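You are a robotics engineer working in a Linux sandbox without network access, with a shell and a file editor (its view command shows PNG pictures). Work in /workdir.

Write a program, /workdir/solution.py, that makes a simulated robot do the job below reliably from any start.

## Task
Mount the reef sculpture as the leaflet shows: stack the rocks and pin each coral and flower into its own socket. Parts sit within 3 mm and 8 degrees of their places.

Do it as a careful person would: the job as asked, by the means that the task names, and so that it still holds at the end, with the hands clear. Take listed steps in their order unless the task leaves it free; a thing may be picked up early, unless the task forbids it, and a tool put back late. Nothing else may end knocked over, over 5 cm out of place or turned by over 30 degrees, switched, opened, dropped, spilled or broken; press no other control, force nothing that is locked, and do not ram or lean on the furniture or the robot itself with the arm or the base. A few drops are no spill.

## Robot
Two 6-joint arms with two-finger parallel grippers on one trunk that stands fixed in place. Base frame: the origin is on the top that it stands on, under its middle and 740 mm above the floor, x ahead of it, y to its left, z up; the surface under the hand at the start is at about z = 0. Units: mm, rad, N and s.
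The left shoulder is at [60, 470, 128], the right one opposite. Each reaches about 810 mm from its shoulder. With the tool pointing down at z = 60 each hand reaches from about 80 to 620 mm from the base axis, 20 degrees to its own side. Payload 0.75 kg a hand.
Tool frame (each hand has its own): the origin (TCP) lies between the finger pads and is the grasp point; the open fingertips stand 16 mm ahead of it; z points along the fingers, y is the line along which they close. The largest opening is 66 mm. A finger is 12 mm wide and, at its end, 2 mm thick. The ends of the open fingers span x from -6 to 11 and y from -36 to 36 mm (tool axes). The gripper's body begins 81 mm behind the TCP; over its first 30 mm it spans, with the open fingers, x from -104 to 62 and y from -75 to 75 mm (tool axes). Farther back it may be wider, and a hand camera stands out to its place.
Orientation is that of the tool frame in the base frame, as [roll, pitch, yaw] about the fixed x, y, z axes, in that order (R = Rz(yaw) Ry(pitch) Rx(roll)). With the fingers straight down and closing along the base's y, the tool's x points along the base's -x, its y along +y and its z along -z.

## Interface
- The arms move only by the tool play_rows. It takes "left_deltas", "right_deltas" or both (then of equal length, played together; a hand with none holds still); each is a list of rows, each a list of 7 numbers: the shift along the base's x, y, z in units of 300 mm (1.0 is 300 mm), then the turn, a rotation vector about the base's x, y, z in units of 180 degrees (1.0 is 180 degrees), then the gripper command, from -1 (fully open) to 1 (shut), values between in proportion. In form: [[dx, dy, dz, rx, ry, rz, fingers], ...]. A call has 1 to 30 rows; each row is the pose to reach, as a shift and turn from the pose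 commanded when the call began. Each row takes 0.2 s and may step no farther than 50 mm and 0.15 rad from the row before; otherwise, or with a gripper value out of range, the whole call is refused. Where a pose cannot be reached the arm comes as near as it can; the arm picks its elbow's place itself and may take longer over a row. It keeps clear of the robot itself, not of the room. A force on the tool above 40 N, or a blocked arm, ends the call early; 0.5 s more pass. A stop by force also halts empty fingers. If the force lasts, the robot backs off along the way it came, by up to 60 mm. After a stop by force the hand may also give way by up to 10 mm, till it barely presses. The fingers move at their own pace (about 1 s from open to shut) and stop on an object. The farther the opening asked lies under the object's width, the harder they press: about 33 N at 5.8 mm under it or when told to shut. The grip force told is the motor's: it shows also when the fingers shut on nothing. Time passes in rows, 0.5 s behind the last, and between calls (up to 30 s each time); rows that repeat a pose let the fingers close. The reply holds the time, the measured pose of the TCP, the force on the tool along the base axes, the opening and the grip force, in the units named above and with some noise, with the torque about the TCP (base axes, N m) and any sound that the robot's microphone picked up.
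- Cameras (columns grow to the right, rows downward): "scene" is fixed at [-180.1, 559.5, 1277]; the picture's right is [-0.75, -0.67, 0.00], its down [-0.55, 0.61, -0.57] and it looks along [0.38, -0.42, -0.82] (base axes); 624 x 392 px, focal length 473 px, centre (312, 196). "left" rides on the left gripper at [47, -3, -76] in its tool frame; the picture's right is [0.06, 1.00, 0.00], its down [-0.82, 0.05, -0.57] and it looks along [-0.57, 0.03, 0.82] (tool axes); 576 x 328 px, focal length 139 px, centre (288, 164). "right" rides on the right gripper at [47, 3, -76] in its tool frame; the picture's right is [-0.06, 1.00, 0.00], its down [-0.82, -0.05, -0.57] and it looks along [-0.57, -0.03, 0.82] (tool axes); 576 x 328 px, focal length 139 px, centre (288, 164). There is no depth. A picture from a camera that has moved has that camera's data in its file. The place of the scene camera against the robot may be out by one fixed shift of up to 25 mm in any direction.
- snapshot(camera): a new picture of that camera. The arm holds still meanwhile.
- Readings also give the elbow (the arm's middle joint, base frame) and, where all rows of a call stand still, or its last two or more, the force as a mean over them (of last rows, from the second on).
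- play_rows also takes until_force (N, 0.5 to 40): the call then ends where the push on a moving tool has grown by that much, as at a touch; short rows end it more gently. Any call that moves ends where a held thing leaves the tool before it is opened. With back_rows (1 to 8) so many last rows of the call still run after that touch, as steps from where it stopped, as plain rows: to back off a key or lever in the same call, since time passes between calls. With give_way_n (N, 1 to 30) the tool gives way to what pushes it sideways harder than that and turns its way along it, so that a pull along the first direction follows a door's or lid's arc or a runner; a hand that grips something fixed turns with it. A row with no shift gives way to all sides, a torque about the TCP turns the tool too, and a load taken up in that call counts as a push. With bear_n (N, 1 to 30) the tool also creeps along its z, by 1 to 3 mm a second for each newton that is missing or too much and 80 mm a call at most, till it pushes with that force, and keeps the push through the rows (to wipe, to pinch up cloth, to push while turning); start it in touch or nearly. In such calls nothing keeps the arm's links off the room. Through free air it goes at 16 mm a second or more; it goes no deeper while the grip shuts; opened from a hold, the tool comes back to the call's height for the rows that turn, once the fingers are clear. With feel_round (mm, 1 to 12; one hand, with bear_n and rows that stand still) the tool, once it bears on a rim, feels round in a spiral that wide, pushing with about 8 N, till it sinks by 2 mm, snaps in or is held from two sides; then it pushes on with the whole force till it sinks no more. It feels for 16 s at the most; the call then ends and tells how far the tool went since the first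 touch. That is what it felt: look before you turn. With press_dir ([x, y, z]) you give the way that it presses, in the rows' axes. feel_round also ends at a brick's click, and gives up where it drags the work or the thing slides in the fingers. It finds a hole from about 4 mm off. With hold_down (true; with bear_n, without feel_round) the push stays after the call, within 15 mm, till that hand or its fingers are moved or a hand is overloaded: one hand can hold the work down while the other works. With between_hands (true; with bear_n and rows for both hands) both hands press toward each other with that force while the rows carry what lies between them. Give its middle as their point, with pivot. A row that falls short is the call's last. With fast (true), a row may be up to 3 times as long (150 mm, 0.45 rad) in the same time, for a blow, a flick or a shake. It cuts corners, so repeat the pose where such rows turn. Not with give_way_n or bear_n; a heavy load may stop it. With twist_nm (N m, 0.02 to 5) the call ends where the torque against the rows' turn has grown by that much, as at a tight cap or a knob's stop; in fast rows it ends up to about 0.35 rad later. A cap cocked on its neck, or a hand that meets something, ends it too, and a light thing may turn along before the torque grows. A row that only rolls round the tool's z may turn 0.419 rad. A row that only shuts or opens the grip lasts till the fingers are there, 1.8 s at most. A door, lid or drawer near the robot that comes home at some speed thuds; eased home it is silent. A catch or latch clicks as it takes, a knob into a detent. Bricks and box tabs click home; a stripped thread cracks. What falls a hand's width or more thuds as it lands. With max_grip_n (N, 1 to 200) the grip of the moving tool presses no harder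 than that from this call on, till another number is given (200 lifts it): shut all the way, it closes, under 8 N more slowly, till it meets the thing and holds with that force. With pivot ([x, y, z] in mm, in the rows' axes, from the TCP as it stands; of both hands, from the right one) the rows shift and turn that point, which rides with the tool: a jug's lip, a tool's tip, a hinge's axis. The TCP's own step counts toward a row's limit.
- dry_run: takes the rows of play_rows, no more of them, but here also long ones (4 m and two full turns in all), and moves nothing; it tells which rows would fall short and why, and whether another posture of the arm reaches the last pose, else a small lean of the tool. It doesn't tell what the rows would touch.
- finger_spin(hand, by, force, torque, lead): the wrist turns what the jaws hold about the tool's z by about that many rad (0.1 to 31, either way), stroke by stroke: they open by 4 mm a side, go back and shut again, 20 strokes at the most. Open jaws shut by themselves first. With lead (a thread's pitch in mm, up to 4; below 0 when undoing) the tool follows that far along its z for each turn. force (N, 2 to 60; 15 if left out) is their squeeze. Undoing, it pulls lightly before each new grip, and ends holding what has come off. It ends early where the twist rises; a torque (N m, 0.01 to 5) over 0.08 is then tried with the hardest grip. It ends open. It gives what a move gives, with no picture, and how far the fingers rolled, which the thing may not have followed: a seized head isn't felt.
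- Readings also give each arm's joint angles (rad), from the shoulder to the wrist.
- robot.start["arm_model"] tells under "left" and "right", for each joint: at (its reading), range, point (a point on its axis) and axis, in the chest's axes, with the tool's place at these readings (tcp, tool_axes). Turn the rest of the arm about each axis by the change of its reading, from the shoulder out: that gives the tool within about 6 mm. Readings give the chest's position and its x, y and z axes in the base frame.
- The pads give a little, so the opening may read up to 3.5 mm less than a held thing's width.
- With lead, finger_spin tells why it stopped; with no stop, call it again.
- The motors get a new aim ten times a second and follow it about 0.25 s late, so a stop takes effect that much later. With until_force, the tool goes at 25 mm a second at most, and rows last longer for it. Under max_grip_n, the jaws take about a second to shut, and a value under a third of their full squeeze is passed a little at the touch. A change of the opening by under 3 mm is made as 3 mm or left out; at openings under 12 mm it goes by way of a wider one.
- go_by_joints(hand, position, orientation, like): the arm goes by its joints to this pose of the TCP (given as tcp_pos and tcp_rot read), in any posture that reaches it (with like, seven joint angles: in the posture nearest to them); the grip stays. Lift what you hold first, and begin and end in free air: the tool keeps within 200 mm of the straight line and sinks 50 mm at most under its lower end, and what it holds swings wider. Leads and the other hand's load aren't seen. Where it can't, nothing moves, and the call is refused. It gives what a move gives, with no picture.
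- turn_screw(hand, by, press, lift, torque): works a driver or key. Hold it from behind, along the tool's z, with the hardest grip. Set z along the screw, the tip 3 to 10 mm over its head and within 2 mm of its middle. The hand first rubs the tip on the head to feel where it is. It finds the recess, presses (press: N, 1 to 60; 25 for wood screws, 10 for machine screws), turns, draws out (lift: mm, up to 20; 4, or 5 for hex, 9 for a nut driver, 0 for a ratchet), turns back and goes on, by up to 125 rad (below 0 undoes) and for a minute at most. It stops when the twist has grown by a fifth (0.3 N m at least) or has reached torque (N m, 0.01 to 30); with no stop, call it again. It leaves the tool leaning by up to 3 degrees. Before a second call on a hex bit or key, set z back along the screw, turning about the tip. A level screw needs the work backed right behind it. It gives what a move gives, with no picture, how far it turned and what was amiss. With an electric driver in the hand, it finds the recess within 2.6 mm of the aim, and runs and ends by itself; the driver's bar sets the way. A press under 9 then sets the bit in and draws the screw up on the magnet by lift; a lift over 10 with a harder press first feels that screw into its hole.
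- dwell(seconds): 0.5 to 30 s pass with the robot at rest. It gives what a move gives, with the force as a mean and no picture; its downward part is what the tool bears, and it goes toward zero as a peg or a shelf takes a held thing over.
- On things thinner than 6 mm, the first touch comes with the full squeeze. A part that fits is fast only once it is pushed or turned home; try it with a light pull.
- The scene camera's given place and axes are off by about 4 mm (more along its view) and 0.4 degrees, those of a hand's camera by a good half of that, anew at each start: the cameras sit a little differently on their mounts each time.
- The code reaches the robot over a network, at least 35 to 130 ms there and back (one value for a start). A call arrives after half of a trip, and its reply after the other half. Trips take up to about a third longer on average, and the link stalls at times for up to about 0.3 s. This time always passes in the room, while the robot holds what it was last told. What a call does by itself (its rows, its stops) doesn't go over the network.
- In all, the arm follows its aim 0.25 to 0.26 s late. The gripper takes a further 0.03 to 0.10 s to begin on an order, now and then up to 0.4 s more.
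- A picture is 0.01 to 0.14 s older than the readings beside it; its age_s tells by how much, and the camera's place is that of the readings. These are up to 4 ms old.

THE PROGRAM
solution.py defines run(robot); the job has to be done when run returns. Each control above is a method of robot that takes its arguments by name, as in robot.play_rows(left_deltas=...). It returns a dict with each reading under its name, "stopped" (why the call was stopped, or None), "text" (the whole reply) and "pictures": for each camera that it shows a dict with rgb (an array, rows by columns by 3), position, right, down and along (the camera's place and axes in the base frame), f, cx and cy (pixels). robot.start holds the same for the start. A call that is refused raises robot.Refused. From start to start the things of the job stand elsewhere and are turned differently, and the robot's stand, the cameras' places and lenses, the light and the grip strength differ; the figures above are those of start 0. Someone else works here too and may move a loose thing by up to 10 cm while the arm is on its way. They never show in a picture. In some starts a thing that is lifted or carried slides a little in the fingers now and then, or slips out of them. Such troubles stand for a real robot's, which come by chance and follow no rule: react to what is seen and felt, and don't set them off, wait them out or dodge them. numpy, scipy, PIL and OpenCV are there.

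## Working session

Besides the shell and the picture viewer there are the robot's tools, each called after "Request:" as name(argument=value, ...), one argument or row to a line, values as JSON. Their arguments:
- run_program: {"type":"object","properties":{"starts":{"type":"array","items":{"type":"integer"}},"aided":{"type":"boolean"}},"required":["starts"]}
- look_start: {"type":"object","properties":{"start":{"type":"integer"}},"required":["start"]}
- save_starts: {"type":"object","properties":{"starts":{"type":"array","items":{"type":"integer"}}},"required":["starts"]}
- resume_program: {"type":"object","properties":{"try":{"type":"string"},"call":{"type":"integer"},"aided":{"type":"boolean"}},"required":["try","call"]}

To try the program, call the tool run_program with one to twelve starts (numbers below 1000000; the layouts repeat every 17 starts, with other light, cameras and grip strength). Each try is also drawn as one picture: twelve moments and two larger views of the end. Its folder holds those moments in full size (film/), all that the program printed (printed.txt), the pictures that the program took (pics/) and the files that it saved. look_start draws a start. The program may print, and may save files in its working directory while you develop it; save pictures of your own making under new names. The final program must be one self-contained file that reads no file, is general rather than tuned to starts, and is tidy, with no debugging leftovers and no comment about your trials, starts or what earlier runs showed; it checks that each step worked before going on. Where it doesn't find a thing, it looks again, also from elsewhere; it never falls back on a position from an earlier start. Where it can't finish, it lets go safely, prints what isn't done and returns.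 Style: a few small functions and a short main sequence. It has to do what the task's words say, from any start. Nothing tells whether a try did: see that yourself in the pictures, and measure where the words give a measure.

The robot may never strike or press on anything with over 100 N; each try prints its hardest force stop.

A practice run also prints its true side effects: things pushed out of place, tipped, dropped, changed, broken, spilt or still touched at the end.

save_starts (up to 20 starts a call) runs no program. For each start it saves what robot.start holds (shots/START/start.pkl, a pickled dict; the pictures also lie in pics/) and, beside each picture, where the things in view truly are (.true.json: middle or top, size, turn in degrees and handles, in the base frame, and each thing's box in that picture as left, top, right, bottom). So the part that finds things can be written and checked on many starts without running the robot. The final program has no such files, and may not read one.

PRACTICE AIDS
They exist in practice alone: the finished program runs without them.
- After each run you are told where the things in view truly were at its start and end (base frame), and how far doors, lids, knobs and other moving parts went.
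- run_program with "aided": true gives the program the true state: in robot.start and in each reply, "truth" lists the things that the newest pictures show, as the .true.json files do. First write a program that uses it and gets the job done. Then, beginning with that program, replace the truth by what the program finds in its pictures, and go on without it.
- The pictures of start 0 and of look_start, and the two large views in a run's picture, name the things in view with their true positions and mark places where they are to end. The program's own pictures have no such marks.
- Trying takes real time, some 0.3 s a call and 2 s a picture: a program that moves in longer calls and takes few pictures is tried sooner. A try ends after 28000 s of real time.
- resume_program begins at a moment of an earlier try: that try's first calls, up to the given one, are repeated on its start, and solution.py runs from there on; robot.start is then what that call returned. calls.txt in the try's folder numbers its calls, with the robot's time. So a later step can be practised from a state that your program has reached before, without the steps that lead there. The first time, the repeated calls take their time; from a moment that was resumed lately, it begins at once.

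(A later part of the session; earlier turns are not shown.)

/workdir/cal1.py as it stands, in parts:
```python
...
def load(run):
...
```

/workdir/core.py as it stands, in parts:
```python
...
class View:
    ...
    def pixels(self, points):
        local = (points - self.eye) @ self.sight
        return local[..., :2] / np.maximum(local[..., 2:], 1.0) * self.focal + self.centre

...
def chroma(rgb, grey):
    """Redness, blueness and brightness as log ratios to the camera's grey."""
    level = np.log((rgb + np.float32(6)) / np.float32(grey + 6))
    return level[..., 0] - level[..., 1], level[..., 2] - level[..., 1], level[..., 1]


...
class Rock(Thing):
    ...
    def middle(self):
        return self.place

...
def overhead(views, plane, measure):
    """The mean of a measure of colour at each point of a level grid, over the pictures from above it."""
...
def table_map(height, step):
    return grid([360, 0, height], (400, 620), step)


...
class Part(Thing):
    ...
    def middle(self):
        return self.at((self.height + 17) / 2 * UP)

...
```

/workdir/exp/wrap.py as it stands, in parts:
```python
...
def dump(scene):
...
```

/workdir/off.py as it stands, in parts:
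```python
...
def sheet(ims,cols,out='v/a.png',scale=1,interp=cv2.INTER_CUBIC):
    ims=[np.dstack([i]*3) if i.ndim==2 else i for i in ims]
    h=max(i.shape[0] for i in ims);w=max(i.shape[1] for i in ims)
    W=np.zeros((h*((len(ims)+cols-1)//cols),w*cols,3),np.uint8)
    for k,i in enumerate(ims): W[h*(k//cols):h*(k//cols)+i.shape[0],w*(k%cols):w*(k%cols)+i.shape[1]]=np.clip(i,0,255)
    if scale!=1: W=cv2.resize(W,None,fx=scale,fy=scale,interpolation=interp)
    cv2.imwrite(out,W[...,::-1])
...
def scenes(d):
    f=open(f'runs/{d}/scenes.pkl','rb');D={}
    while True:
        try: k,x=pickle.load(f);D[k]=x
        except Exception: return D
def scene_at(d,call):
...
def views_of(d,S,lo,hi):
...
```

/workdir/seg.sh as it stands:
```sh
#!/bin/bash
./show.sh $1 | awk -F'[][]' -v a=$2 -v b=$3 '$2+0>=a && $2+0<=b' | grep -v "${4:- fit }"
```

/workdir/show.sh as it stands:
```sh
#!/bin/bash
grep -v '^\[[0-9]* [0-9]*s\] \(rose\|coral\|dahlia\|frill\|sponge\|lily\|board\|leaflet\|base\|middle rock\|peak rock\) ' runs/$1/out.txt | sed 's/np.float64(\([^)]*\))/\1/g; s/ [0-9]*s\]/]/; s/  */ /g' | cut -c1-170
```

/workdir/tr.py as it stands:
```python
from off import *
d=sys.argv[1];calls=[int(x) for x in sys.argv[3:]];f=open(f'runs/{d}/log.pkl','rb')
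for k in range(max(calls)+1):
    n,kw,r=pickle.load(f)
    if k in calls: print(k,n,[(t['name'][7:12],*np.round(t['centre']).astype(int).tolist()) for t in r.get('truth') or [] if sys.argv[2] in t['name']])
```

Request:
run_program(
  starts=[1,3,5,6,8,10,11,12,13,14,16,4],
  aided=true,
)

```text
start 1: the program ran to its end; ended at 1366 s after 926 calls; force stops 0; side effects: none; picture: runs/021_start1/film.png
truly, at the start (base frame, mm): reef base middle [350.0, -40.0, 27.0], turned -90.0 degrees; middle rock middle [445.0, 250.0, 46.0], turned -84.0 degrees; peak rock middle [245.0, 185.0, 39.0], turned -90.0 degrees; pinned rose middle [245.0, -415.0, 24.0], turned -121.0 degrees; pinned dahlia middle [488.0, -549.0, 19.0], turned -77.0 degrees; pinned branch coral middle [673.0, 212.0, 20.0], turned 112.0 degrees; pinned lettuce coral middle [248.0, -473.0, 20.0], turned -75.0 degrees; pinned rose middle [320.0, -340.0, 24.0], turned -27.0 degrees; pinned tube sponge middle [609.0, -448.0, 25.0], turned 142.0 degrees; pinned dahlia middle [415.0, 390.0, 19.0], turned -166.0 degrees; pinned lettuce coral middle [245.0, 260.0, 27.0], turned 98.0 degrees; pinned branch coral middle [316.0, -509.0, 20.0], turned -176.0 degrees; pinned lettuce coral middle [122.0, -350.0, 20.0], turned 167.0 degrees; pinned rose middle [245.0, -340.0, 24.0], turned -168.0 degrees; pinned dahlia middle [470.0, -340.0, 26.0], turned -105.0 degrees; pinned tube sponge middle [245.0, -265.0, 32.0], turned 145.0 degrees
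truly, at the end (base frame, mm): reef base middle [350.0, -40.0, 27.0], turned -90.0 degrees; middle rock middle [350.0, -40.0, 68.0], turned -90.0 degrees; peak rock middle [350.0, -40.0, 94.0], turned -90.0 degrees; pinned rose middle [350.0, -104.0, 79.0], turned 2.0 degrees; pinned tube sponge middle [403.0, 50.0, 54.0], turned 62.0 degrees; pinned dahlia middle [350.0, -151.0, 48.0], turned -17.0 degrees; pinned branch coral middle [393.0, -76.0, 82.0], turned 112.0 degrees; pinned lettuce coral middle [436.0, -74.0, 49.0], turned 155.0 degrees; pinned rose middle [436.0, -6.0, 46.0], turned -47.0 degrees; pinned tube sponge middle [297.0, -130.0, 54.0], turned -179.0 degrees; pinned dahlia middle [350.0, 71.0, 48.0], turned 24.0 degrees; pinned lettuce coral middle [297.0, 50.0, 49.0], turned 58.0 degrees; pinned branch coral middle [403.0, -130.0, 49.0], turned -115.0 degrees; pinned lettuce coral middle [305.0, -76.0, 82.0], turned 156.0 degrees; pinned rose middle [265.0, -75.0, 46.0], turned -138.0 degrees; pinned branch coral middle [265.0, -6.0, 49.0], turned 125.0 degrees
[924 1359s]       covered 0.0 False
[924 1359s]       covered 0.0 False
The sculpture is mounted.

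start 3: the program ran to its end; ended at 1632 s after 1064 calls; force stops 0; side effects: none; picture: runs/021_start3/film.png
truly, at the start (base frame, mm): reef base middle [350.0, 60.0, 27.0], turned -90.0 degrees; middle rock middle [445.0, 350.0, 46.0], turned -84.0 degrees; peak rock middle [245.0, 285.0, 39.0], turned -90.0 degrees; pinned rose middle [70.0, -265.0, 17.0], turned 145.0 degrees; pinned tube sponge middle [245.0, 435.0, 32.0], turned 51.0 degrees; pinned dahlia middle [395.0, -240.0, 26.0], turned 114.0 degrees; pinned branch coral middle [372.0, 493.0, 20.0], turned -8.0 degrees; pinned lettuce coral middle [490.0, -373.0, 20.0], turned -129.0 degrees; pinned rose middle [529.0, -194.0, 17.0], turned 97.0 degrees; pinned tube sponge middle [395.0, -165.0, 32.0], turned 67.0 degrees; pinned dahlia middle [325.0, 285.0, 26.0], turned 4.0 degrees; pinned lettuce coral middle [245.0, 360.0, 27.0], turned 98.0 degrees; pinned branch coral middle [478.0, -443.0, 20.0], turned 107.0 degrees; pinned lettuce coral middle [320.0, -315.0, 27.0], turned 20.0 degrees; pinned rose middle [189.0, -247.0, 17.0], turned -55.0 degrees; pinned branch coral middle [302.0, 587.0, 20.0], turned -41.0 degrees
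truly, at the end (base frame, mm): reef base middle [350.0, 60.0, 27.0], turned -90.0 degrees; middle rock middle [350.0, 60.0, 68.0], turned -89.0 degrees; peak rock middle [350.0, 61.0, 94.0], turned -89.0 degrees; pinned rose middle [265.0, 26.0, 46.0], turned -125.0 degrees; pinned tube sponge middle [403.0, 150.0, 54.0], turned -132.0 degrees; pinned dahlia middle [393.0, 96.0, 81.0], turned 93.0 degrees; pinned branch coral middle [394.0, 25.0, 82.0], turned -87.0 degrees; pinned lettuce coral middle [306.0, 24.0, 82.0], turned -149.0 degrees; pinned rose middle [306.0, 96.0, 79.0], turned 108.0 degrees; pinned tube sponge middle [350.0, 124.0, 87.0], turned 137.0 degrees; pinned dahlia middle [350.0, 171.0, 48.0], turned -34.0 degrees; pinned lettuce coral middle [297.0, 149.0, 49.0], turned 79.0 degrees; pinned branch coral middle [403.0, -30.0, 49.0], turned -145.0 degrees; pinned lettuce coral middle [436.0, 25.0, 49.0], turned -4.0 degrees; pinned rose middle [435.0, 94.0, 46.0], turned -17.0 degrees; pinned branch coral middle [264.0, 95.0, 49.0], turned -143.0 degrees
[1062 1626s]       covered 0.0 False
[1062 1626s]       covered 0.0 False
The sculpture is mounted.

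start 5: the program ran to its end; ended at 2418 s after 1781 calls; force stops 0; side effects: none; picture: runs/021_start5/film.png
truly, at the start (base frame, mm): reef base middle [350.0, 60.0, 27.0], turned -90.0 degrees; middle rock middle [445.0, 350.0, 46.0], turned -84.0 degrees; peak rock middle [245.0, 285.0, 39.0], turned -90.0 degrees; pinned rose middle [208.0, -409.0, 17.0], turned -102.0 degrees; pinned tube sponge middle [245.0, 435.0, 32.0], turned 51.0 degrees; pinned dahlia middle [438.0, -432.0, 19.0], turned -156.0 degrees; pinned branch coral middle [350.0, 545.0, 20.0], turned 177.0 degrees; pinned lettuce coral middle [470.0, -315.0, 27.0], turned -58.0 degrees; pinned rose middle [320.0, -240.0, 24.0], turned -27.0 degrees; pinned tube sponge middle [633.0, -347.0, 25.0], turned 4.0 degrees; pinned dahlia middle [325.0, 285.0, 26.0], turned 4.0 degrees; pinned lettuce coral middle [245.0, 360.0, 27.0], turned 98.0 degrees; pinned branch coral middle [356.0, -419.0, 20.0], turned 170.0 degrees; pinned lettuce coral middle [615.0, -233.0, 20.0], turned 125.0 degrees; pinned rose middle [101.0, -308.0, 17.0], turned -141.0 degrees; pinned branch coral middle [187.0, 524.0, 20.0], turned -138.0 degrees
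truly, at the end (base frame, mm): reef base middle [350.0, 60.0, 27.0], turned -90.0 degrees; middle rock middle [350.0, 59.0, 68.0], turned -90.0 degrees; peak rock middle [350.0, 60.0, 94.0], turned -90.0 degrees; pinned rose middle [350.0, -5.0, 79.0], turned 151.0 degrees; pinned tube sponge middle [403.0, 149.0, 54.0], turned -159.0 degrees; pinned dahlia middle [350.0, -51.0, 48.0], turned -136.0 degrees; pinned branch coral middle [264.0, 94.0, 49.0], turned 87.0 degrees; pinned lettuce coral middle [306.0, 23.0, 82.0], turned -47.0 degrees; pinned rose middle [306.0, 95.0, 79.0], turned -95.0 degrees; pinned tube sponge middle [297.0, -30.0, 54.0], turned 64.0 degrees; pinned dahlia middle [350.0, 171.0, 48.0], turned -26.0 degrees; pinned lettuce coral middle [297.0, 150.0, 49.0], turned 79.0 degrees; pinned branch coral middle [403.0, -30.0, 49.0], turned -159.0 degrees; pinned lettuce coral middle [430.0, 26.0, 53.0], turned 144.0 degrees; pinned rose middle [436.0, 94.0, 46.0], turned -125.0 degrees; pinned branch coral middle [394.0, 24.0, 82.0], turned -15.0 degrees
[1779 2409s]    dropped
[1779 2409s] TROUBLE a part is not in sight
Not mounted: lily

start 6: the program ran to its end; ended at 1434 s after 946 calls; force stops 0; side effects: none; picture: runs/021_start6/film.png
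truly, at the start (base frame, mm): reef base middle [350.0, -40.0, 27.0], turned -90.0 degrees; middle rock middle [445.0, 250.0, 46.0], turned -84.0 degrees; peak rock middle [245.0, 185.0, 39.0], turned -90.0 degrees; pinned rose middle [197.0, -512.0, 17.0], turned 51.0 degrees; pinned tube sponge middle [171.0, 334.0, 25.0], turned -23.0 degrees; pinned dahlia middle [320.0, -340.0, 26.0], turned 127.0 degrees; pinned branch coral middle [364.0, 528.0, 20.0], turned -94.0 degrees; pinned lettuce coral middle [470.0, -415.0, 27.0], turned -58.0 degrees; pinned rose middle [601.0, -435.0, 17.0], turned -107.0 degrees; pinned tube sponge middle [322.0, -544.0, 25.0], turned 75.0 degrees; pinned dahlia middle [325.0, 185.0, 26.0], turned 4.0 degrees; pinned lettuce coral middle [245.0, 260.0, 27.0], turned 98.0 degrees; pinned branch coral middle [390.0, -532.0, 20.0], turned -19.0 degrees; pinned lettuce coral middle [462.0, -525.0, 20.0], turned -110.0 degrees; pinned rose middle [245.0, -340.0, 24.0], turned -168.0 degrees; pinned branch coral middle [279.0, 476.0, 20.0], turned -49.0 degrees
truly, at the end (base frame, mm): reef base middle [350.0, -40.0, 27.0], turned -90.0 degrees; middle rock middle [350.0, -40.0, 68.0], turned -90.0 degrees; peak rock middle [349.0, -40.0, 94.0], turned -89.0 degrees; pinned rose middle [349.0, -103.0, 79.0], turned 140.0 degrees; pinned tube sponge middle [403.0, 49.0, 54.0], turned 86.0 degrees; pinned dahlia middle [350.0, -151.0, 48.0], turned 135.0 degrees; pinned branch coral middle [264.0, -6.0, 49.0], turned -114.0 degrees; pinned lettuce coral middle [435.0, -75.0, 49.0], turned 39.0 degrees; pinned rose middle [264.0, -74.0, 46.0], turned -70.0 degrees; pinned tube sponge middle [297.0, -130.0, 54.0], turned 145.0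 degrees; pinned dahlia middle [350.0, 71.0, 48.0], turned -37.0 degrees; pinned lettuce coral middle [297.0, 50.0, 49.0], turned 118.0 degrees; pinned branch coral middle [403.0, -130.0, 49.0], turned 31.0 degrees; pinned lettuce coral middle [306.0, -75.0, 82.0], turned -80.0 degrees; pinned rose middle [435.0, -6.0, 46.0], turned 174.0 degrees; pinned branch coral middle [393.0, -76.0, 82.0], turned -70.0 degrees
[944 1427s]       covered 0.0 False
[944 1427s]       covered 0.0 False
The sculpture is mounted.

start 8: the program ran to its end; ended at 1618 s after 1011 calls; force stops 0; side effects: none; picture: runs/021_start8/film.png
truly, at the start (base frame, mm): reef base middle [350.0, 10.0, 27.0], turned -90.0 degrees; middle rock middle [445.0, 300.0, 46.0], turned -84.0 degrees; peak rock middle [245.0, 235.0, 39.0], turned -90.0 degrees; pinned rose middle [683.0, -308.0, 17.0], turned -80.0 degrees; pinned tube sponge middle [167.0, 365.0, 25.0], turned 145.0 degrees; pinned dahlia middle [395.0, -290.0, 26.0], turned 114.0 degrees; pinned branch coral middle [325.0, 310.0, 27.0], turned -43.0 degrees; pinned lettuce coral middle [625.0, -285.0, 20.0], turned -77.0 degrees; pinned rose middle [320.0, -290.0, 24.0], turned -27.0 degrees; pinned tube sponge middle [395.0, -215.0, 32.0], turned 67.0 degrees; pinned dahlia middle [412.0, 531.0, 19.0], turned -173.0 degrees; pinned lettuce coral middle [245.0, 310.0, 27.0], turned 98.0 degrees; pinned branch coral middle [499.0, -52.0, 20.0], turned 90.0 degrees; pinned lettuce coral middle [279.0, -520.0, 20.0], turned 32.0 degrees; pinned rose middle [185.0, -373.0, 17.0], turned -103.0 degrees; pinned branch coral middle [325.0, 385.0, 27.0], turned -90.0 degrees
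truly, at the end (base frame, mm): reef base middle [350.0, 10.0, 27.0], turned -90.0 degrees; middle rock middle [350.0, 11.0, 68.0], turned -90.0 degrees; peak rock middle [349.0, 10.0, 94.0], turned -89.0 degrees; pinned rose middle [436.0, 45.0, 46.0], turned 58.0 degrees; pinned tube sponge middle [403.0, 100.0, 54.0], turned 96.0 degrees; pinned dahlia middle [394.0, 46.0, 81.0], turned 134.0 degrees; pinned branch coral middle [394.0, -25.0, 82.0], turned -24.0 degrees; pinned lettuce coral middle [436.0, -24.0, 49.0], turned 115.0 degrees; pinned rose middle [306.0, 46.0, 79.0], turned -97.0 degrees; pinned tube sponge middle [350.0, 74.0, 87.0], turned 79.0 degrees; pinned dahlia middle [350.0, 121.0, 48.0], turned 76.0 degrees; pinned lettuce coral middle [297.0, 100.0, 49.0], turned 78.0 degrees; pinned branch coral middle [403.0, -80.0, 49.0], turned 120.0 degrees; pinned lettuce coral middle [306.0, -26.0, 82.0], turned 79.0 degrees; pinned rose middle [350.0, -54.0, 79.0], turned 132.0 degrees; pinned branch coral middle [264.0, 44.0, 49.0], turned -140.0 degrees
[1009 1611s]       covered 0.0 False
[1009 1611s]       covered 0.0 False
The sculpture is mounted.

start 10: the program ran to its end; ended at 1737 s after 1183 calls; force stops 0; side effects: none; picture: runs/021_start10/film.png
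truly, at the start (base frame, mm): reef base middle [350.0, -40.0, 27.0], turned -90.0 degrees; middle rock middle [445.0, 250.0, 46.0], turned -84.0 degrees; peak rock middle [245.0, 185.0, 39.0], turned -90.0 degrees; pinned rose middle [349.0, -556.0, 17.0], turned 68.0 degrees; pinned tube sponge middle [176.0, 321.0, 12.0], turned -107.0 degrees; pinned dahlia middle [570.0, -309.0, 19.0], turned 27.0 degrees; pinned branch coral middle [211.0, 442.0, 20.0], turned -68.0 degrees; pinned lettuce coral middle [470.0, -415.0, 27.0], turned -58.0 degrees; pinned rose middle [320.0, -340.0, 24.0], turned -27.0 degrees; pinned tube sponge middle [665.0, -413.0, 25.0], turned -18.0 degrees; pinned dahlia middle [325.0, 185.0, 26.0], turned 4.0 degrees; pinned lettuce coral middle [245.0, 260.0, 27.0], turned 98.0 degrees; pinned branch coral middle [485.0, -544.0, 20.0], turned -142.0 degrees; pinned lettuce coral middle [320.0, -415.0, 27.0], turned 20.0 degrees; pinned rose middle [249.0, -558.0, 17.0], turned 137.0 degrees; pinned branch coral middle [437.0, 439.0, 20.0], turned 53.0 degrees
truly, at the end (base frame, mm): reef base middle [350.0, -40.0, 27.0], turned -90.0 degrees; middle rock middle [349.0, -40.0, 68.0], turned -90.0 degrees; peak rock middle [349.0, -40.0, 94.0], turned -91.0 degrees; pinned rose middle [264.0, -74.0, 46.0], turned 158.0 degrees; pinned tube sponge middle [403.0, 50.0, 54.0], turned -45.0 degrees; pinned dahlia middle [393.0, -4.0, 81.0], turned 47.0 degrees; pinned branch coral middle [265.0, -6.0, 49.0], turned -78.0 degrees; pinned lettuce coral middle [435.0, -74.0, 49.0], turned 111.0 degrees; pinned rose middle [305.0, -4.0, 79.0], turned -6.0 degrees; pinned tube sponge middle [297.0, -130.0, 54.0], turned 63.0 degrees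; pinned dahlia middle [350.0, 71.0, 48.0], turned 34.0 degrees; pinned lettuce coral middle [297.0, 50.0, 49.0], turned 68.0 degrees; pinned branch coral middle [403.0, -130.0, 49.0], turned -12.0 degrees; pinned lettuce coral middle [306.0, -76.0, 82.0], turned 42.0 degrees; pinned rose middle [350.0, -104.0, 79.0], turned -91.0 degrees; pinned branch coral middle [393.0, -76.0, 82.0], turned -18.0 degrees
[1181 1730s]       covered 0.0 False
[1181 1730s]       covered 0.0 False
The sculpture is mounted.

start 11: the program ran to its end; ended at 1442 s after 968 calls; force stops 0; side effects: none; picture: runs/021_start11/film.png
truly, at the start (base frame, mm): reef base middle [350.0, -40.0, 27.0], turned -90.0 degrees; middle rock middle [445.0, 250.0, 46.0], turned -84.0 degrees; peak rock middle [245.0, 185.0, 39.0], turned -90.0 degrees; pinned rose middle [245.0, -415.0, 24.0], turned -121.0 degrees; pinned tube sponge middle [245.0, 335.0, 32.0], turned 51.0 degrees; pinned dahlia middle [395.0, -340.0, 26.0], turned 114.0 degrees; pinned branch coral middle [325.0, 260.0, 27.0], turned -43.0 degrees; pinned lettuce coral middle [492.0, -471.0, 20.0], turned 68.0 degrees; pinned rose middle [343.0, -513.0, 17.0], turned -46.0 degrees; pinned tube sponge middle [395.0, -265.0, 32.0], turned 67.0 degrees; pinned dahlia middle [464.0, 419.0, 19.0], turned -145.0 degrees; pinned lettuce coral middle [130.0, 335.0, 20.0], turned 111.0 degrees; pinned branch coral middle [642.0, -381.0, 20.0], turned 178.0 degrees; pinned lettuce coral middle [419.0, -511.0, 20.0], turned -144.0 degrees; pinned rose middle [245.0, -473.0, 17.0], turned -77.0 degrees; pinned branch coral middle [392.0, 475.0, 20.0], turned 43.0 degrees
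truly, at the end (base frame, mm): reef base middle [350.0, -40.0, 27.0], turned -90.0 degrees; middle rock middle [350.0, -40.0, 68.0], turned -90.0 degrees; peak rock middle [350.0, -40.0, 94.0], turned -90.0 degrees; pinned rose middle [436.0, -6.0, 46.0], turned -119.0 degrees; pinned tube sponge middle [403.0, 50.0, 54.0], turned 30.0 degrees; pinned dahlia middle [394.0, -5.0, 81.0], turned 114.0 degrees; pinned branch coral middle [394.0, -76.0, 82.0], turned -75.0 degrees; pinned lettuce coral middle [436.0, -74.0, 49.0], turned 128.0 degrees; pinned rose middle [350.0, -104.0, 79.0], turned -17.0 degrees; pinned tube sponge middle [297.0, -130.0, 54.0], turned 97.0 degrees; pinned dahlia middle [350.0, 71.0, 48.0], turned -155.0 degrees; pinned lettuce coral middle [297.0, 50.0, 49.0], turned 110.0 degrees; pinned branch coral middle [403.0, -130.0, 49.0], turned -132.0 degrees; pinned lettuce coral middle [306.0, -75.0, 82.0], turned 11.0 degrees; pinned rose middle [265.0, -74.0, 46.0], turned 53.0 degrees; pinned branch coral middle [265.0, -6.0, 49.0], turned -37.0 degrees
solution.py:96: RuntimeWarning: invalid value encountered in arccos
  upper = lean - np.arccos((UPPER ** 2 + span ** 2 - FORE ** 2) / (2 * UPPER * span))
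solution.py:97: RuntimeWarning: invalid value encountered in arccos
  fore = lean + np.arccos((FORE ** 2 + span ** 2 - UPPER ** 2) / (2 * FORE * span))
[966 1436s]       covered 0.0 False
[966 1436s]       covered 0.0 False
The sculpture is mounted.

start 12: the program ran to its end; ended at 1423 s after 945 calls; force stops 0; side effects: none; picture: runs/021_start12/film.png
truly, at the start (base frame, mm): reef base middle [350.0, -40.0, 27.0], turned -90.0 degrees; middle rock middle [445.0, 250.0, 46.0], turned -84.0 degrees; peak rock middle [245.0, 185.0, 39.0], turned -90.0 degrees; pinned rose middle [245.0, -415.0, 24.0], turned -121.0 degrees; pinned tube sponge middle [147.0, 359.0, 25.0], turned 159.0 degrees; pinned dahlia middle [395.0, -340.0, 26.0], turned 114.0 degrees; pinned branch coral middle [353.0, 486.0, 20.0], turned -23.0 degrees; pinned lettuce coral middle [490.0, -546.0, 20.0], turned 68.0 degrees; pinned rose middle [320.0, -340.0, 24.0], turned -27.0 degrees; pinned tube sponge middle [638.0, -334.0, 25.0], turned 124.0 degrees; pinned dahlia middle [325.0, 185.0, 26.0], turned 4.0 degrees; pinned lettuce coral middle [245.0, 260.0, 27.0], turned 98.0 degrees; pinned branch coral middle [616.0, -405.0, 20.0], turned -77.0 degrees; pinned lettuce coral middle [279.0, -475.0, 20.0], turned 106.0 degrees; pinned rose middle [362.0, -526.0, 17.0], turned -176.0 degrees; pinned branch coral middle [371.0, 401.0, 10.0], turned -116.0 degrees
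truly, at the end (base frame, mm): reef base middle [350.0, -40.0, 27.0], turned -90.0 degrees; middle rock middle [351.0, -39.0, 68.0], turned -90.0 degrees; peak rock middle [350.0, -40.0, 94.0], turned -90.0 degrees; pinned rose middle [264.0, -74.0, 46.0], turned 40.0 degrees; pinned tube sponge middle [403.0, 50.0, 54.0], turned 119.0 degrees; pinned dahlia middle [395.0, -4.0, 81.0], turned 145.0 degrees; pinned branch coral middle [265.0, -6.0, 49.0], turned -32.0 degrees; pinned lettuce coral middle [307.0, -75.0, 82.0], turned 168.0 degrees; pinned rose middle [436.0, -6.0, 46.0], turned -37.0 degrees; pinned tube sponge middle [351.0, 25.0, 87.0], turned -46.0 degrees; pinned dahlia middle [350.0, 71.0, 48.0], turned -25.0 degrees; pinned lettuce coral middle [297.0, 50.0, 49.0], turned 58.0 degrees; pinned branch coral middle [403.0, -130.0, 49.0], turned 14.0 degrees; pinned lettuce coral middle [436.0, -74.0, 49.0], turned -55.0 degrees; pinned rose middle [351.0, -104.0, 79.0], turned -86.0 degrees; pinned branch coral middle [394.0, -76.0, 82.0], turned 126.0 degrees
[943 1415s]       covered 0.0 False
[943 1415s]       covered 0.0 False
The sculpture is mounted.

start 13: the program ran to its end; ended at 2475 s after 1748 calls; force stops 0; side effects: none; picture: runs/021_start13/film.png
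truly, at the start (base frame, mm): reef base middle [350.0, 60.0, 27.0], turned -90.0 degrees; middle rock middle [445.0, 350.0, 46.0], turned -84.0 degrees; peak rock middle [245.0, 285.0, 39.0], turned -90.0 degrees; pinned rose middle [330.0, -407.0, 17.0], turned 177.0 degrees; pinned tube sponge middle [245.0, 435.0, 32.0], turned 51.0 degrees; pinned dahlia middle [240.0, -414.0, 19.0], turned -13.0 degrees; pinned branch coral middle [298.0, 543.0, 20.0], turned 164.0 degrees; pinned rose middle [320.0, -240.0, 24.0], turned -27.0 degrees; pinned tube sponge middle [671.0, -291.0, 25.0], turned -45.0 degrees; pinned dahlia middle [505.0, 81.0, 19.0], turned -4.0 degrees; pinned lettuce coral middle [245.0, 360.0, 27.0], turned 98.0 degrees; pinned branch coral middle [332.0, -474.0, 20.0], turned -41.0 degrees; pinned lettuce coral middle [117.0, -336.0, 20.0], turned -84.0 degrees; pinned rose middle [622.0, -402.0, 11.0], turned 92.0 degrees; pinned branch coral middle [353.0, 618.0, 20.0], turned -104.0 degrees; pinned dahlia middle [470.0, -240.0, 26.0], turned -105.0 degrees
truly, at the end (base frame, mm): reef base middle [350.0, 60.0, 27.0], turned -90.0 degrees; middle rock middle [350.0, 60.0, 68.0], turned -90.0 degrees; peak rock middle [349.0, 59.0, 94.0], turned -89.0 degrees; pinned rose middle [350.0, -4.0, 79.0], turned 147.0 degrees; pinned tube sponge middle [403.0, 150.0, 54.0], turned -132.0 degrees; pinned dahlia middle [350.0, -51.0, 48.0], turned -74.0 degrees; pinned branch coral middle [394.0, 24.0, 82.0], turned 135.0 degrees; pinned lettuce coral middle [444.0, -412.0, 11.0], turned 28.0 degrees; pinned rose middle [264.0, 26.0, 46.0], turned -66.0 degrees; pinned tube sponge middle [297.0, -30.0, 54.0], turned -5.0 degrees; pinned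 dahlia middle [350.0, 171.0, 48.0], turned -13.0 degrees; pinned lettuce coral middle [297.0, 150.0, 49.0], turned 79.0 degrees; pinned branch coral middle [403.0, -30.0, 49.0], turned 6.0 degrees; pinned lettuce coral middle [435.0, 26.0, 49.0], turned 105.0 degrees; pinned rose middle [622.0, -402.0, 11.0], turned 92.0 degrees; pinned branch coral middle [264.0, 94.0, 49.0], turned 155.0 degrees
[1746 2469s]       fit frill 0.0 [0. 0. 0.] [0. 0. 0.]
[1746 2469s] TROUBLE the frill is not where it was
Not mounted: frill, rose, lily

start 14: the program ran to its end; ended at 1653 s after 1097 calls; force stops 0; side effects: none; picture: runs/021_start14/film.png
truly, at the start (base frame, mm): reef base middle [350.0, -40.0, 27.0], turned -90.0 degrees; middle rock middle [445.0, 250.0, 46.0], turned -84.0 degrees; peak rock middle [245.0, 185.0, 39.0], turned -90.0 degrees; pinned rose middle [170.0, -392.0, 17.0], turned -25.0 degrees; pinned tube sponge middle [114.0, 322.0, 25.0], turned -171.0 degrees; pinned dahlia middle [395.0, -340.0, 26.0], turned 114.0 degrees; pinned branch coral middle [219.0, 400.0, 10.0], turned 56.0 degrees; pinned lettuce coral middle [621.0, -307.0, 20.0], turned -89.0 degrees; pinned rose middle [502.0, -206.0, 17.0], turned 92.0 degrees; pinned tube sponge middle [540.0, -408.0, 11.0], turned 75.0 degrees; pinned dahlia middle [325.0, 185.0, 26.0], turned 4.0 degrees; pinned lettuce coral middle [245.0, 260.0, 27.0], turned 98.0 degrees; pinned branch coral middle [469.0, -540.0, 20.0], turned -167.0 degrees; pinned lettuce coral middle [226.0, -504.0, 20.0], turned 1.0 degrees; pinned rose middle [245.0, -340.0, 24.0], turned -168.0 degrees; pinned branch coral middle [426.0, 519.0, 20.0], turned 126.0 degrees
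truly, at the end (base frame, mm): reef base middle [350.0, -40.0, 27.0], turned -90.0 degrees; middle rock middle [349.0, -40.0, 68.0], turned -90.0 degrees; peak rock middle [349.0, -40.0, 94.0], turned -90.0 degrees; pinned rose middle [305.0, -4.0, 79.0], turned 106.0 degrees; pinned tube sponge middle [403.0, 50.0, 54.0], turned 14.0 degrees; pinned dahlia middle [393.0, -4.0, 81.0], turned 144.0 degrees; pinned branch coral middle [393.0, -76.0, 82.0], turned -55.0 degrees; pinned lettuce coral middle [435.0, -74.0, 49.0], turned 0.0 degrees; pinned rose middle [265.0, -74.0, 46.0], turned 54.0 degrees; pinned tube sponge middle [297.0, -130.0, 54.0], turned 157.0 degrees; pinned dahlia middle [350.0, 71.0, 48.0], turned -27.0 degrees; pinned lettuce coral middle [297.0, 50.0, 49.0], turned 57.0 degrees; pinned branch coral middle [403.0, -130.0, 49.0], turned -36.0 degrees; pinned lettuce coral middle [305.0, -76.0, 82.0], turned -149.0 degrees; pinned rose middle [435.0, -6.0, 46.0], turned 174.0 degrees; pinned branch coral middle [264.0, -6.0, 49.0], turned 45.0 degrees
[1095 1645s]       covered 0.0 False
[1095 1645s]       covered 0.0 False
The sculpture is mounted.

start 16: the program ran to its end; ended at 1327 s after 850 calls; force stops 0; side effects: none; picture: runs/021_start16/film.png
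truly, at the start (base frame, mm): reef base middle [350.0, 60.0, 27.0], turned -90.0 degrees; middle rock middle [445.0, 350.0, 46.0], turned -84.0 degrees; peak rock middle [245.0, 285.0, 39.0], turned -90.0 degrees; pinned rose middle [259.0, -301.0, 24.0], turned -121.0 degrees; pinned tube sponge middle [190.0, 440.0, 25.0], turned 37.0 degrees; pinned dahlia middle [612.0, -277.0, 19.0], turned -85.0 degrees; pinned branch coral middle [215.0, 537.0, 20.0], turned -65.0 degrees; pinned lettuce coral middle [548.0, -212.0, 20.0], turned 163.0 degrees; pinned rose middle [607.0, -368.0, 17.0], turned -115.0 degrees; pinned tube sponge middle [409.0, -151.0, 32.0], turned 67.0 degrees; pinned dahlia middle [325.0, 285.0, 26.0], turned 4.0 degrees; pinned lettuce coral middle [245.0, 360.0, 27.0], turned 98.0 degrees; pinned branch coral middle [168.0, -393.0, 20.0], turned 165.0 degrees; pinned lettuce coral middle [240.0, -396.0, 20.0], turned -61.0 degrees; pinned rose middle [259.0, -226.0, 24.0], turned -168.0 degrees; pinned branch coral middle [397.0, 587.0, 20.0], turned -97.0 degrees
truly, at the end (base frame, mm): reef base middle [350.0, 60.0, 27.0], turned -90.0 degrees; middle rock middle [349.0, 60.0, 68.0], turned -90.0 degrees; peak rock middle [349.0, 60.0, 94.0], turned -91.0 degrees; pinned rose middle [436.0, 94.0, 46.0], turned 56.0 degrees; pinned tube sponge middle [403.0, 150.0, 54.0], turned 59.0 degrees; pinned dahlia middle [393.0, 96.0, 81.0], turned -65.0 degrees; pinned branch coral middle [393.0, 24.0, 82.0], turned 14.0 degrees; pinned lettuce coral middle [435.0, 25.0, 49.0], turned -15.0 degrees; pinned rose middle [349.0, -4.0, 79.0], turned -65.0 degrees; pinned tube sponge middle [349.0, 124.0, 87.0], turned 145.0 degrees; pinned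 dahlia middle [350.0, 171.0, 48.0], turned -5.0 degrees; pinned lettuce coral middle [297.0, 150.0, 49.0], turned 77.0 degrees; pinned branch coral middle [403.0, -30.0, 49.0], turned 85.0 degrees; pinned lettuce coral middle [305.0, 24.0, 82.0], turned 88.0 degrees; pinned rose middle [305.0, 95.0, 79.0], turned -168.0 degrees; pinned branch coral middle [265.0, 94.0, 49.0], turned -116.0 degrees
[848 1320s]       covered 0.0 False
[848 1320s]       covered 0.0 False
The sculpture is mounted.

start 4: the program ran to its end; ended at 1981 s after 1323 calls; force stops 0; side effects: none; picture: runs/021_start4/film.png
truly, at the start (base frame, mm): reef base middle [350.0, 60.0, 27.0], turned -90.0 degrees; middle rock middle [445.0, 350.0, 46.0], turned -84.0 degrees; peak rock middle [245.0, 285.0, 39.0], turned -90.0 degrees; pinned rose middle [245.0, -315.0, 24.0], turned -121.0 degrees; pinned tube sponge middle [161.0, 382.0, 25.0], turned 33.0 degrees; pinned dahlia middle [406.0, -453.0, 19.0], turned -152.0 degrees; pinned branch coral middle [485.0, 506.0, 20.0], turned -7.0 degrees; pinned lettuce coral middle [641.0, -427.0, 20.0], turned -154.0 degrees; pinned rose middle [91.0, -340.0, 17.0], turned 165.0 degrees; pinned tube sponge middle [395.0, -165.0, 32.0], turned 67.0 degrees; pinned dahlia middle [297.0, 546.0, 19.0], turned 63.0 degrees; pinned lettuce coral middle [245.0, 360.0, 27.0], turned 98.0 degrees; pinned branch coral middle [504.0, -77.0, 20.0], turned -89.0 degrees; pinned lettuce coral middle [320.0, -315.0, 27.0], turned 20.0 degrees; pinned rose middle [98.0, -277.0, 17.0], turned -136.0 degrees; pinned branch coral middle [502.0, 181.0, 20.0], turned 143.0 degrees
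truly, at the end (base frame, mm): reef base middle [350.0, 60.0, 27.0], turned -90.0 degrees; middle rock middle [350.0, 60.0, 68.0], turned -90.0 degrees; peak rock middle [349.0, 61.0, 94.0], turned -90.0 degrees; pinned rose middle [436.0, 95.0, 46.0], turned 56.0 degrees; pinned tube sponge middle [403.0, 150.0, 54.0], turned -17.0 degrees; pinned dahlia middle [350.0, -50.0, 48.0], turned -132.0 degrees; pinned branch coral middle [264.0, 95.0, 49.0], turned -85.0 degrees; pinned lettuce coral middle [305.0, 25.0, 82.0], turned -114.0 degrees; pinned rose middle [265.0, 26.0, 46.0], turned -35.0 degrees; pinned tube sponge middle [350.0, 124.0, 87.0], turned 57.0 degrees; pinned dahlia middle [350.0, 172.0, 48.0], turned -28.0 degrees; pinned lettuce coral middle [297.0, 150.0, 49.0], turned 78.0 degrees; pinned branch coral middle [403.0, -29.0, 49.0], turned -59.0 degrees; pinned lettuce coral middle [435.0, 26.0, 49.0], turned -8.0 degrees; pinned rose middle [306.0, 96.0, 79.0], turned 15.0 degrees; pinned branch coral middle [394.0, 24.0, 82.0], turned 124.0 degrees
[1321 1974s]       covered 0.0 False
[1321 1974s]       covered 0.0 False
The sculpture is mounted.
```

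```bash
cd /workdir; cp -r src old/src_021; cat > tb.sh <<'E'
#!/bin/bash
for d in runs/$1_start*; do echo "$(basename $d): $(grep -a 'TROUBLE\|Traceback\|Error' $d/out.txt | sed 's/ [0-9]*s\] TROUBLE/]/; s/the //g' | cut -c1-70 | tr '\n' ' ') | heldup $(grep -ac 'held up' $d/out.txt) lays $(grep -ac '\] lay ' $d/out.txt) short $(grep -ac ' short ' $d/out.txt)"; done
E
chmod +x tb.sh; ./tb.sh 021
```

```text
021_start1: [764] place of frill is not where it was  | heldup 4 lays 0 short 0
021_start10: [109] middle rock is not where it was [217] middle rock is not where it was [844] place of coral is not where it was  | heldup 3 lays 2 short 0
021_start11: [711] frill is not where it was  | heldup 0 lays 1 short 0
021_start12: [431] sponge is not where it was  | heldup 1 lays 0 short 0
021_start13: [746] frill is not where it was [854] frill is not where it was [962] frill is not where it was [1100] lily does not sit right [1205] frill is not where it was [1313] frill is not where it was [1421] frill is not where it was [1529] frill is not where it was [1637] frill is not where it was [1746] frill is not where it was  | heldup 1 lays 2 short 0
021_start14: [465] rose is not where it was [597] rose is not where it was  | heldup 0 lays 2 short 0
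021_start16:  | heldup 0 lays 1 short 0
021_start3: [306] rose does not go in  | heldup 15 lays 1 short 0
021_start4: [579] rose does not go in [720] rose does not go in [957] rose is not where it was  | heldup 16 lays 4 short 0
021_start5: [298] frill is not where it was [407] frill is not where it was [865] left arm cannot take that posture [988] place of coral is not where it was [1290] lily does not sit right [1387] a part is not in sight [1485] a part is not in sight [1583] a part is not in sight [1681] a part is not in sight [1779] a part is not in sight  | heldup 7 lays 2 short 1
021_start6: [159] left arm was stopped: stopped in row 5 (left hand): held thing l  | heldup 0 lays 0 short 0
021_start8: [247] frill is not where it was  | heldup 1 lays 2 short 0
```

```bash
cd /workdir; ./seg.sh 021_start13 735 750 XXX | head -30; grep -a '^\[84[0-9].* frill\|^\[73[0-9].*frill' runs/021_start13/out.txt | cut -c1-150; ./seg.sh 021_start13 1060 1100 | head -40; grep -a '^\[1198.*\(lily\|frill\|rose\|dropped\)' runs/021_start13/out.txt | cut -c1-150; python3 tr.py 021_start13 lettuce 98 740 742 744 746 | cut -c1-200
```

```text
[735] in [-0.1 -0.3 0.2]
[739] fit sponge 0.83 [-0.4 -0.2 -0.3] [-0. 0.1 0. ]
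[739] seated sponge True [-0.4 -0.2 -0.3]
[739] ===== frill middle rock [-43.8 -35.8 -13. ]
[746] frill [(0.04, 64), (0.04, 64), (0.04, 64), (0.04, 64)]
[746] examined frill False [ 473.2 -432.1 22.5] 64 -36
[746] TROUBLE the frill is not where it was
[739 1155s] ===== frill middle rock [-43.8 -35.8 -13. ]
[846 1282s] frill [ 453.4 -422.2    2.4] 64 121 0.83
[846 1282s] ===== frill middle rock [-43.8 -35.8 -13. ]
[1062] dropped
[1062] ===== lily peak rock [ 0. 0. -13.]
[1068] lily [(0.74, 0), (0.65, 54), (0.65, 54), (0.6, 90)]
[1068] examined lily True [ 319.7 -162. 6.6] 0 2
[1068] grip lily left score 9.53 pick 7.29 hold 36.0 50.0
[1078] at grip [0.4 0.8 0.5]
[1082] hold [ 0.1 -0.3 -0.6] [-0. -0.5 -0. ] 36.9
[1082] seat plan 7.39 (5.410520681182422, 0.0)
[1084] hold [ 0.2 -0.5 -0.7] [ 0.1 -0.9 -0.1] 36.9
[1084] ring True [ 0.8 -0.4 0. ]
[1087] hold [0.1 0. 0.7] [-0. 0.1 0. ] 36.9
[1087] ring True [ 0.8 -0.3 0. ]
[1089] over (0, 0) [-0.1 -0.8 16.5]
[1091] in [ 0.2 -0.3 0.8]
[1100] covered 0.0 False
[1100] covered 0.0 True
[1100] TROUBLE the lily does not sit right
98 snapshot [('lettu', 492, -448, 20), ('lettu', 245, 360, 27), ('lettu', 117, -336, 20)]
740 play_rows [('lettu', 297, 150, 49), ('lettu', 435, 26, 49)]
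742 snapshot [('lettu', 442, -409, 12), ('lettu', 297, 150, 49), ('lettu', 435, 26, 49)]
744 snapshot [('lettu', 444, -412, 11), ('lettu', 297, 150, 49), ('lettu', 435, 26, 49)]
746 snapshot [('lettu', 444, -412, 11), ('lettu', 297, 150, 49), ('lettu', 435, 26, 49)]
```

```bash
cd /workdir; export OMP_NUM_THREADS=1 OPENBLAS_NUM_THREADS=1; ./seg.sh 021_start13 846 856 XXX | grep -v dropped; grep -a '^\[98 .*frill' runs/021_start13/out.txt; python3 - <<'E'
from off import *
d='021_start13';S=scene_at(d,846);V=views_of(d,S,847,854)
print(list(V))
t=[p for p in S.parts if p.name=='frill' and not p.mounted][0]
ims=[]
for k,v in V.items():
    print(k,v.eye.round(),v.width,[(x['centre']) for x in v.truth if 'lettu' in x['name']][:1])
    im=v.rgb.copy();p=v.pixels(t.middle()).astype(int);cv2.circle(im,tuple(map(int,p)),3,(255,0,0),1);ims.append(im)
sheet(ims,2)
E
```

```text
[846] ===== frill middle rock [-43.8 -35.8 -13. ]
[852] frill [(0.86, 64), (0.84, 64), (0.82, 64), (0.79, 180)]
[852] examined frill True [ 455.1 -422.7 1.9] 64 123
[852] grip frill right score -22.9 pick -24.67 hold 70.0 46.0
[854] fit frill 0.0 [0. 0. 0.] [0. 0. 0.]
[854] TROUBLE the frill is not where it was
[848, 850, 852, 854]
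848 [ 387. -404.  144.] 66.0 [[444.0, -412.0, 11.0]]
850 [ 379. -290.   66.] 66.0 [[444.0, -412.0, 11.0]]
852 [ 322. -355.   61.] 66.0 [[444.0, -412.0, 11.0]]
854 [ 425. -465.  126.] 45.9 [[444.0, -412.0, 11.0]]
```

View /workdir/v/a.png

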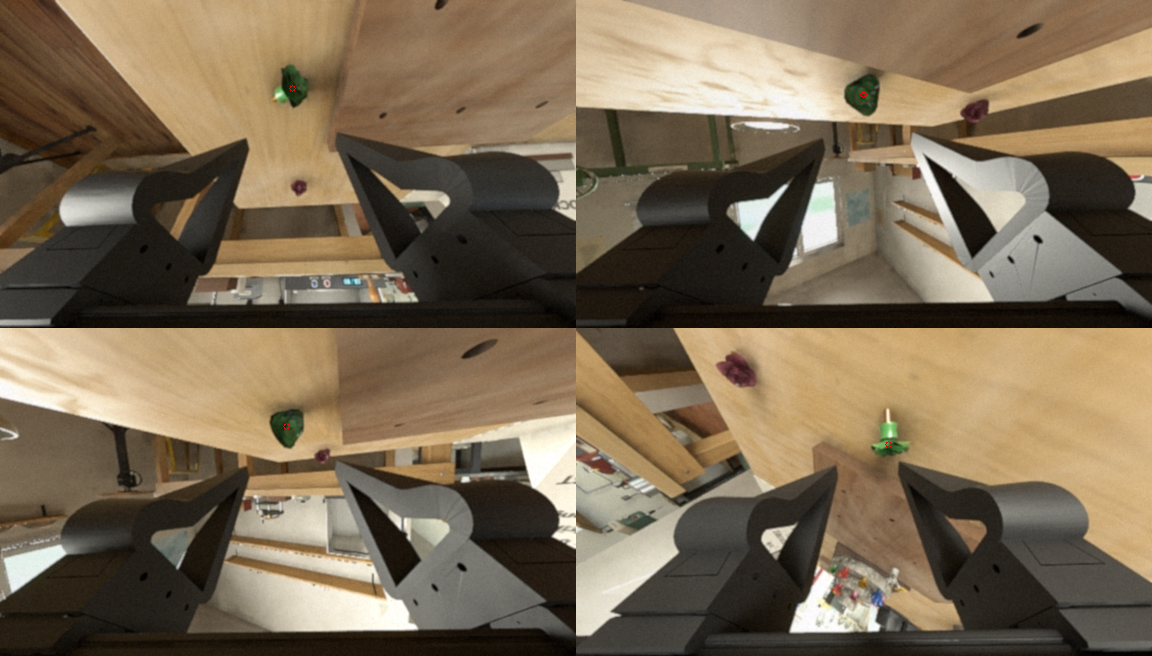

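```bash
cd /workdir; export OMP_NUM_THREADS=1 OPENBLAS_NUM_THREADS=1; grep -a '\] board' runs/021_start*/out.txt runs/016_start*/out.txt | sed 's/runs.//; s/.out.txt:.[0-9]* [0-9]*s.//' | paste - - | sed 's/  */ /g' | cut -c1-150
```

```text
021_start1 board 0.02 [ 364. -344. 20.] 0.0	021_start1 board 0.02 [368. 260. 20.] 0.0
021_start10 board 0.02 [ 362. -342. 20.] 0.0	021_start10 board 0.02 [362. 266. 20.] 0.0
021_start11 board 0.02 [ 356. -342. 20.] 0.0	021_start11 board 0.01 [360. 262. 20.] 0.0
021_start12 board 0.02 [ 364. -342. 20.] 0.0	021_start12 board 0.02 [364. 266. 20.] 0.0
021_start13 board 0.02 [ 360. -240. 20.] 0.0	021_start13 board 0.02 [ 602. -502. 20.] -0.5
021_start14 board 0.02 [ 356. -344. 20.] 0.0	021_start14 board 0.01 [362. 266. 20.] 0.0
021_start16 board 0.02 [ 368. -238. 20.] 0.0	021_start16 board 0.01 [356. 360. 20.] 0.0
021_start3 board 0.02 [ 604. -502. 20.] 1.0	021_start3 board 0.02 [ 362. -240. 20.] 0.0
021_start4 board 0.02 [ 356. -240. 20.] 0.0	021_start4 board 0.02 [ 600. -502. 20.] 0.5
021_start5 board 0.02 [360. 360. 20.] 0.0	021_start5 board 0.02 [ 358. -248. 20.] 0.0
021_start6 board 0.02 [ 358. -344. 20.] 0.0	021_start6 board 0.02 [362. 262. 20.] 0.0
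021_start8 board 0.02 [364. 314. 20.] 0.0	021_start8 board 0.02 [ 368. -292. 20.] 0.0
016_start0 board 0.02 [370. 264. 20.] 0.0	016_start0 board 0.02 [ 366. -346. 20.] 0.0
016_start14 board 0.02 [ 356. -344. 20.] 0.0	016_start14 board 0.01 [362. 266. 20.] 0.0
016_start15 board 0.02 [ 356. -346. 20.] 0.0	016_start15 board 0.02 [358. 260. 20.] 0.0
016_start2 board 0.02 [ 354. -348. 20.] 0.0	016_start2 board 0.01 [604. 498. 20.] 0.0
016_start4 board 0.02 [ 356. -240. 20.] 0.0	016_start4 board 0.02 [ 602. -502. 20.] 0.5
016_start9 board 0.02 [ 356. -342. 20.] 0.0	016_start9 board 0.02 [360. 264. 20.] 0.0
```

```bash
cd /workdir; export OMP_NUM_THREADS=1 OPENBLAS_NUM_THREADS=1; cat >> off.py <<'E'
def first_survey(d):
    f=f'v/fs_{d}.pkl'
    if not os.path.exists(f):
        c=min(scenes(d));S=scene_at(d,c);V=views_of(d,S,0,c)
        for a in S.arms: a.robot=None
        pickle.dump((S,V),open(f,'wb'))
    return pickle.load(open(f,'rb'))
E
cat > b1.py <<'E'
from off import *
def board_tint(rgb, grey):
    red, blue, light = chroma(rgb, grey)
    return np.clip(0.75 * red + 0.66 * blue - 0.1 * light, -0.06, 0.14)
ims=[]
for d in ('021_start13','021_start8','016_start2','021_start14'):
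    S,V=first_survey(d);V=list(V.values());plane=table_map(20,2.0)
    sc=overhead(V,plane,board_tint);ims.append((sc+0.06)/0.2*255)
    rgb=np.dstack([overhead(V,plane,lambda c,g:c[...,k]) for k in range(3)]);ims.append(rgb)
sheet(ims,2)
E
python3 b1.py
```

```text
(no output)
```

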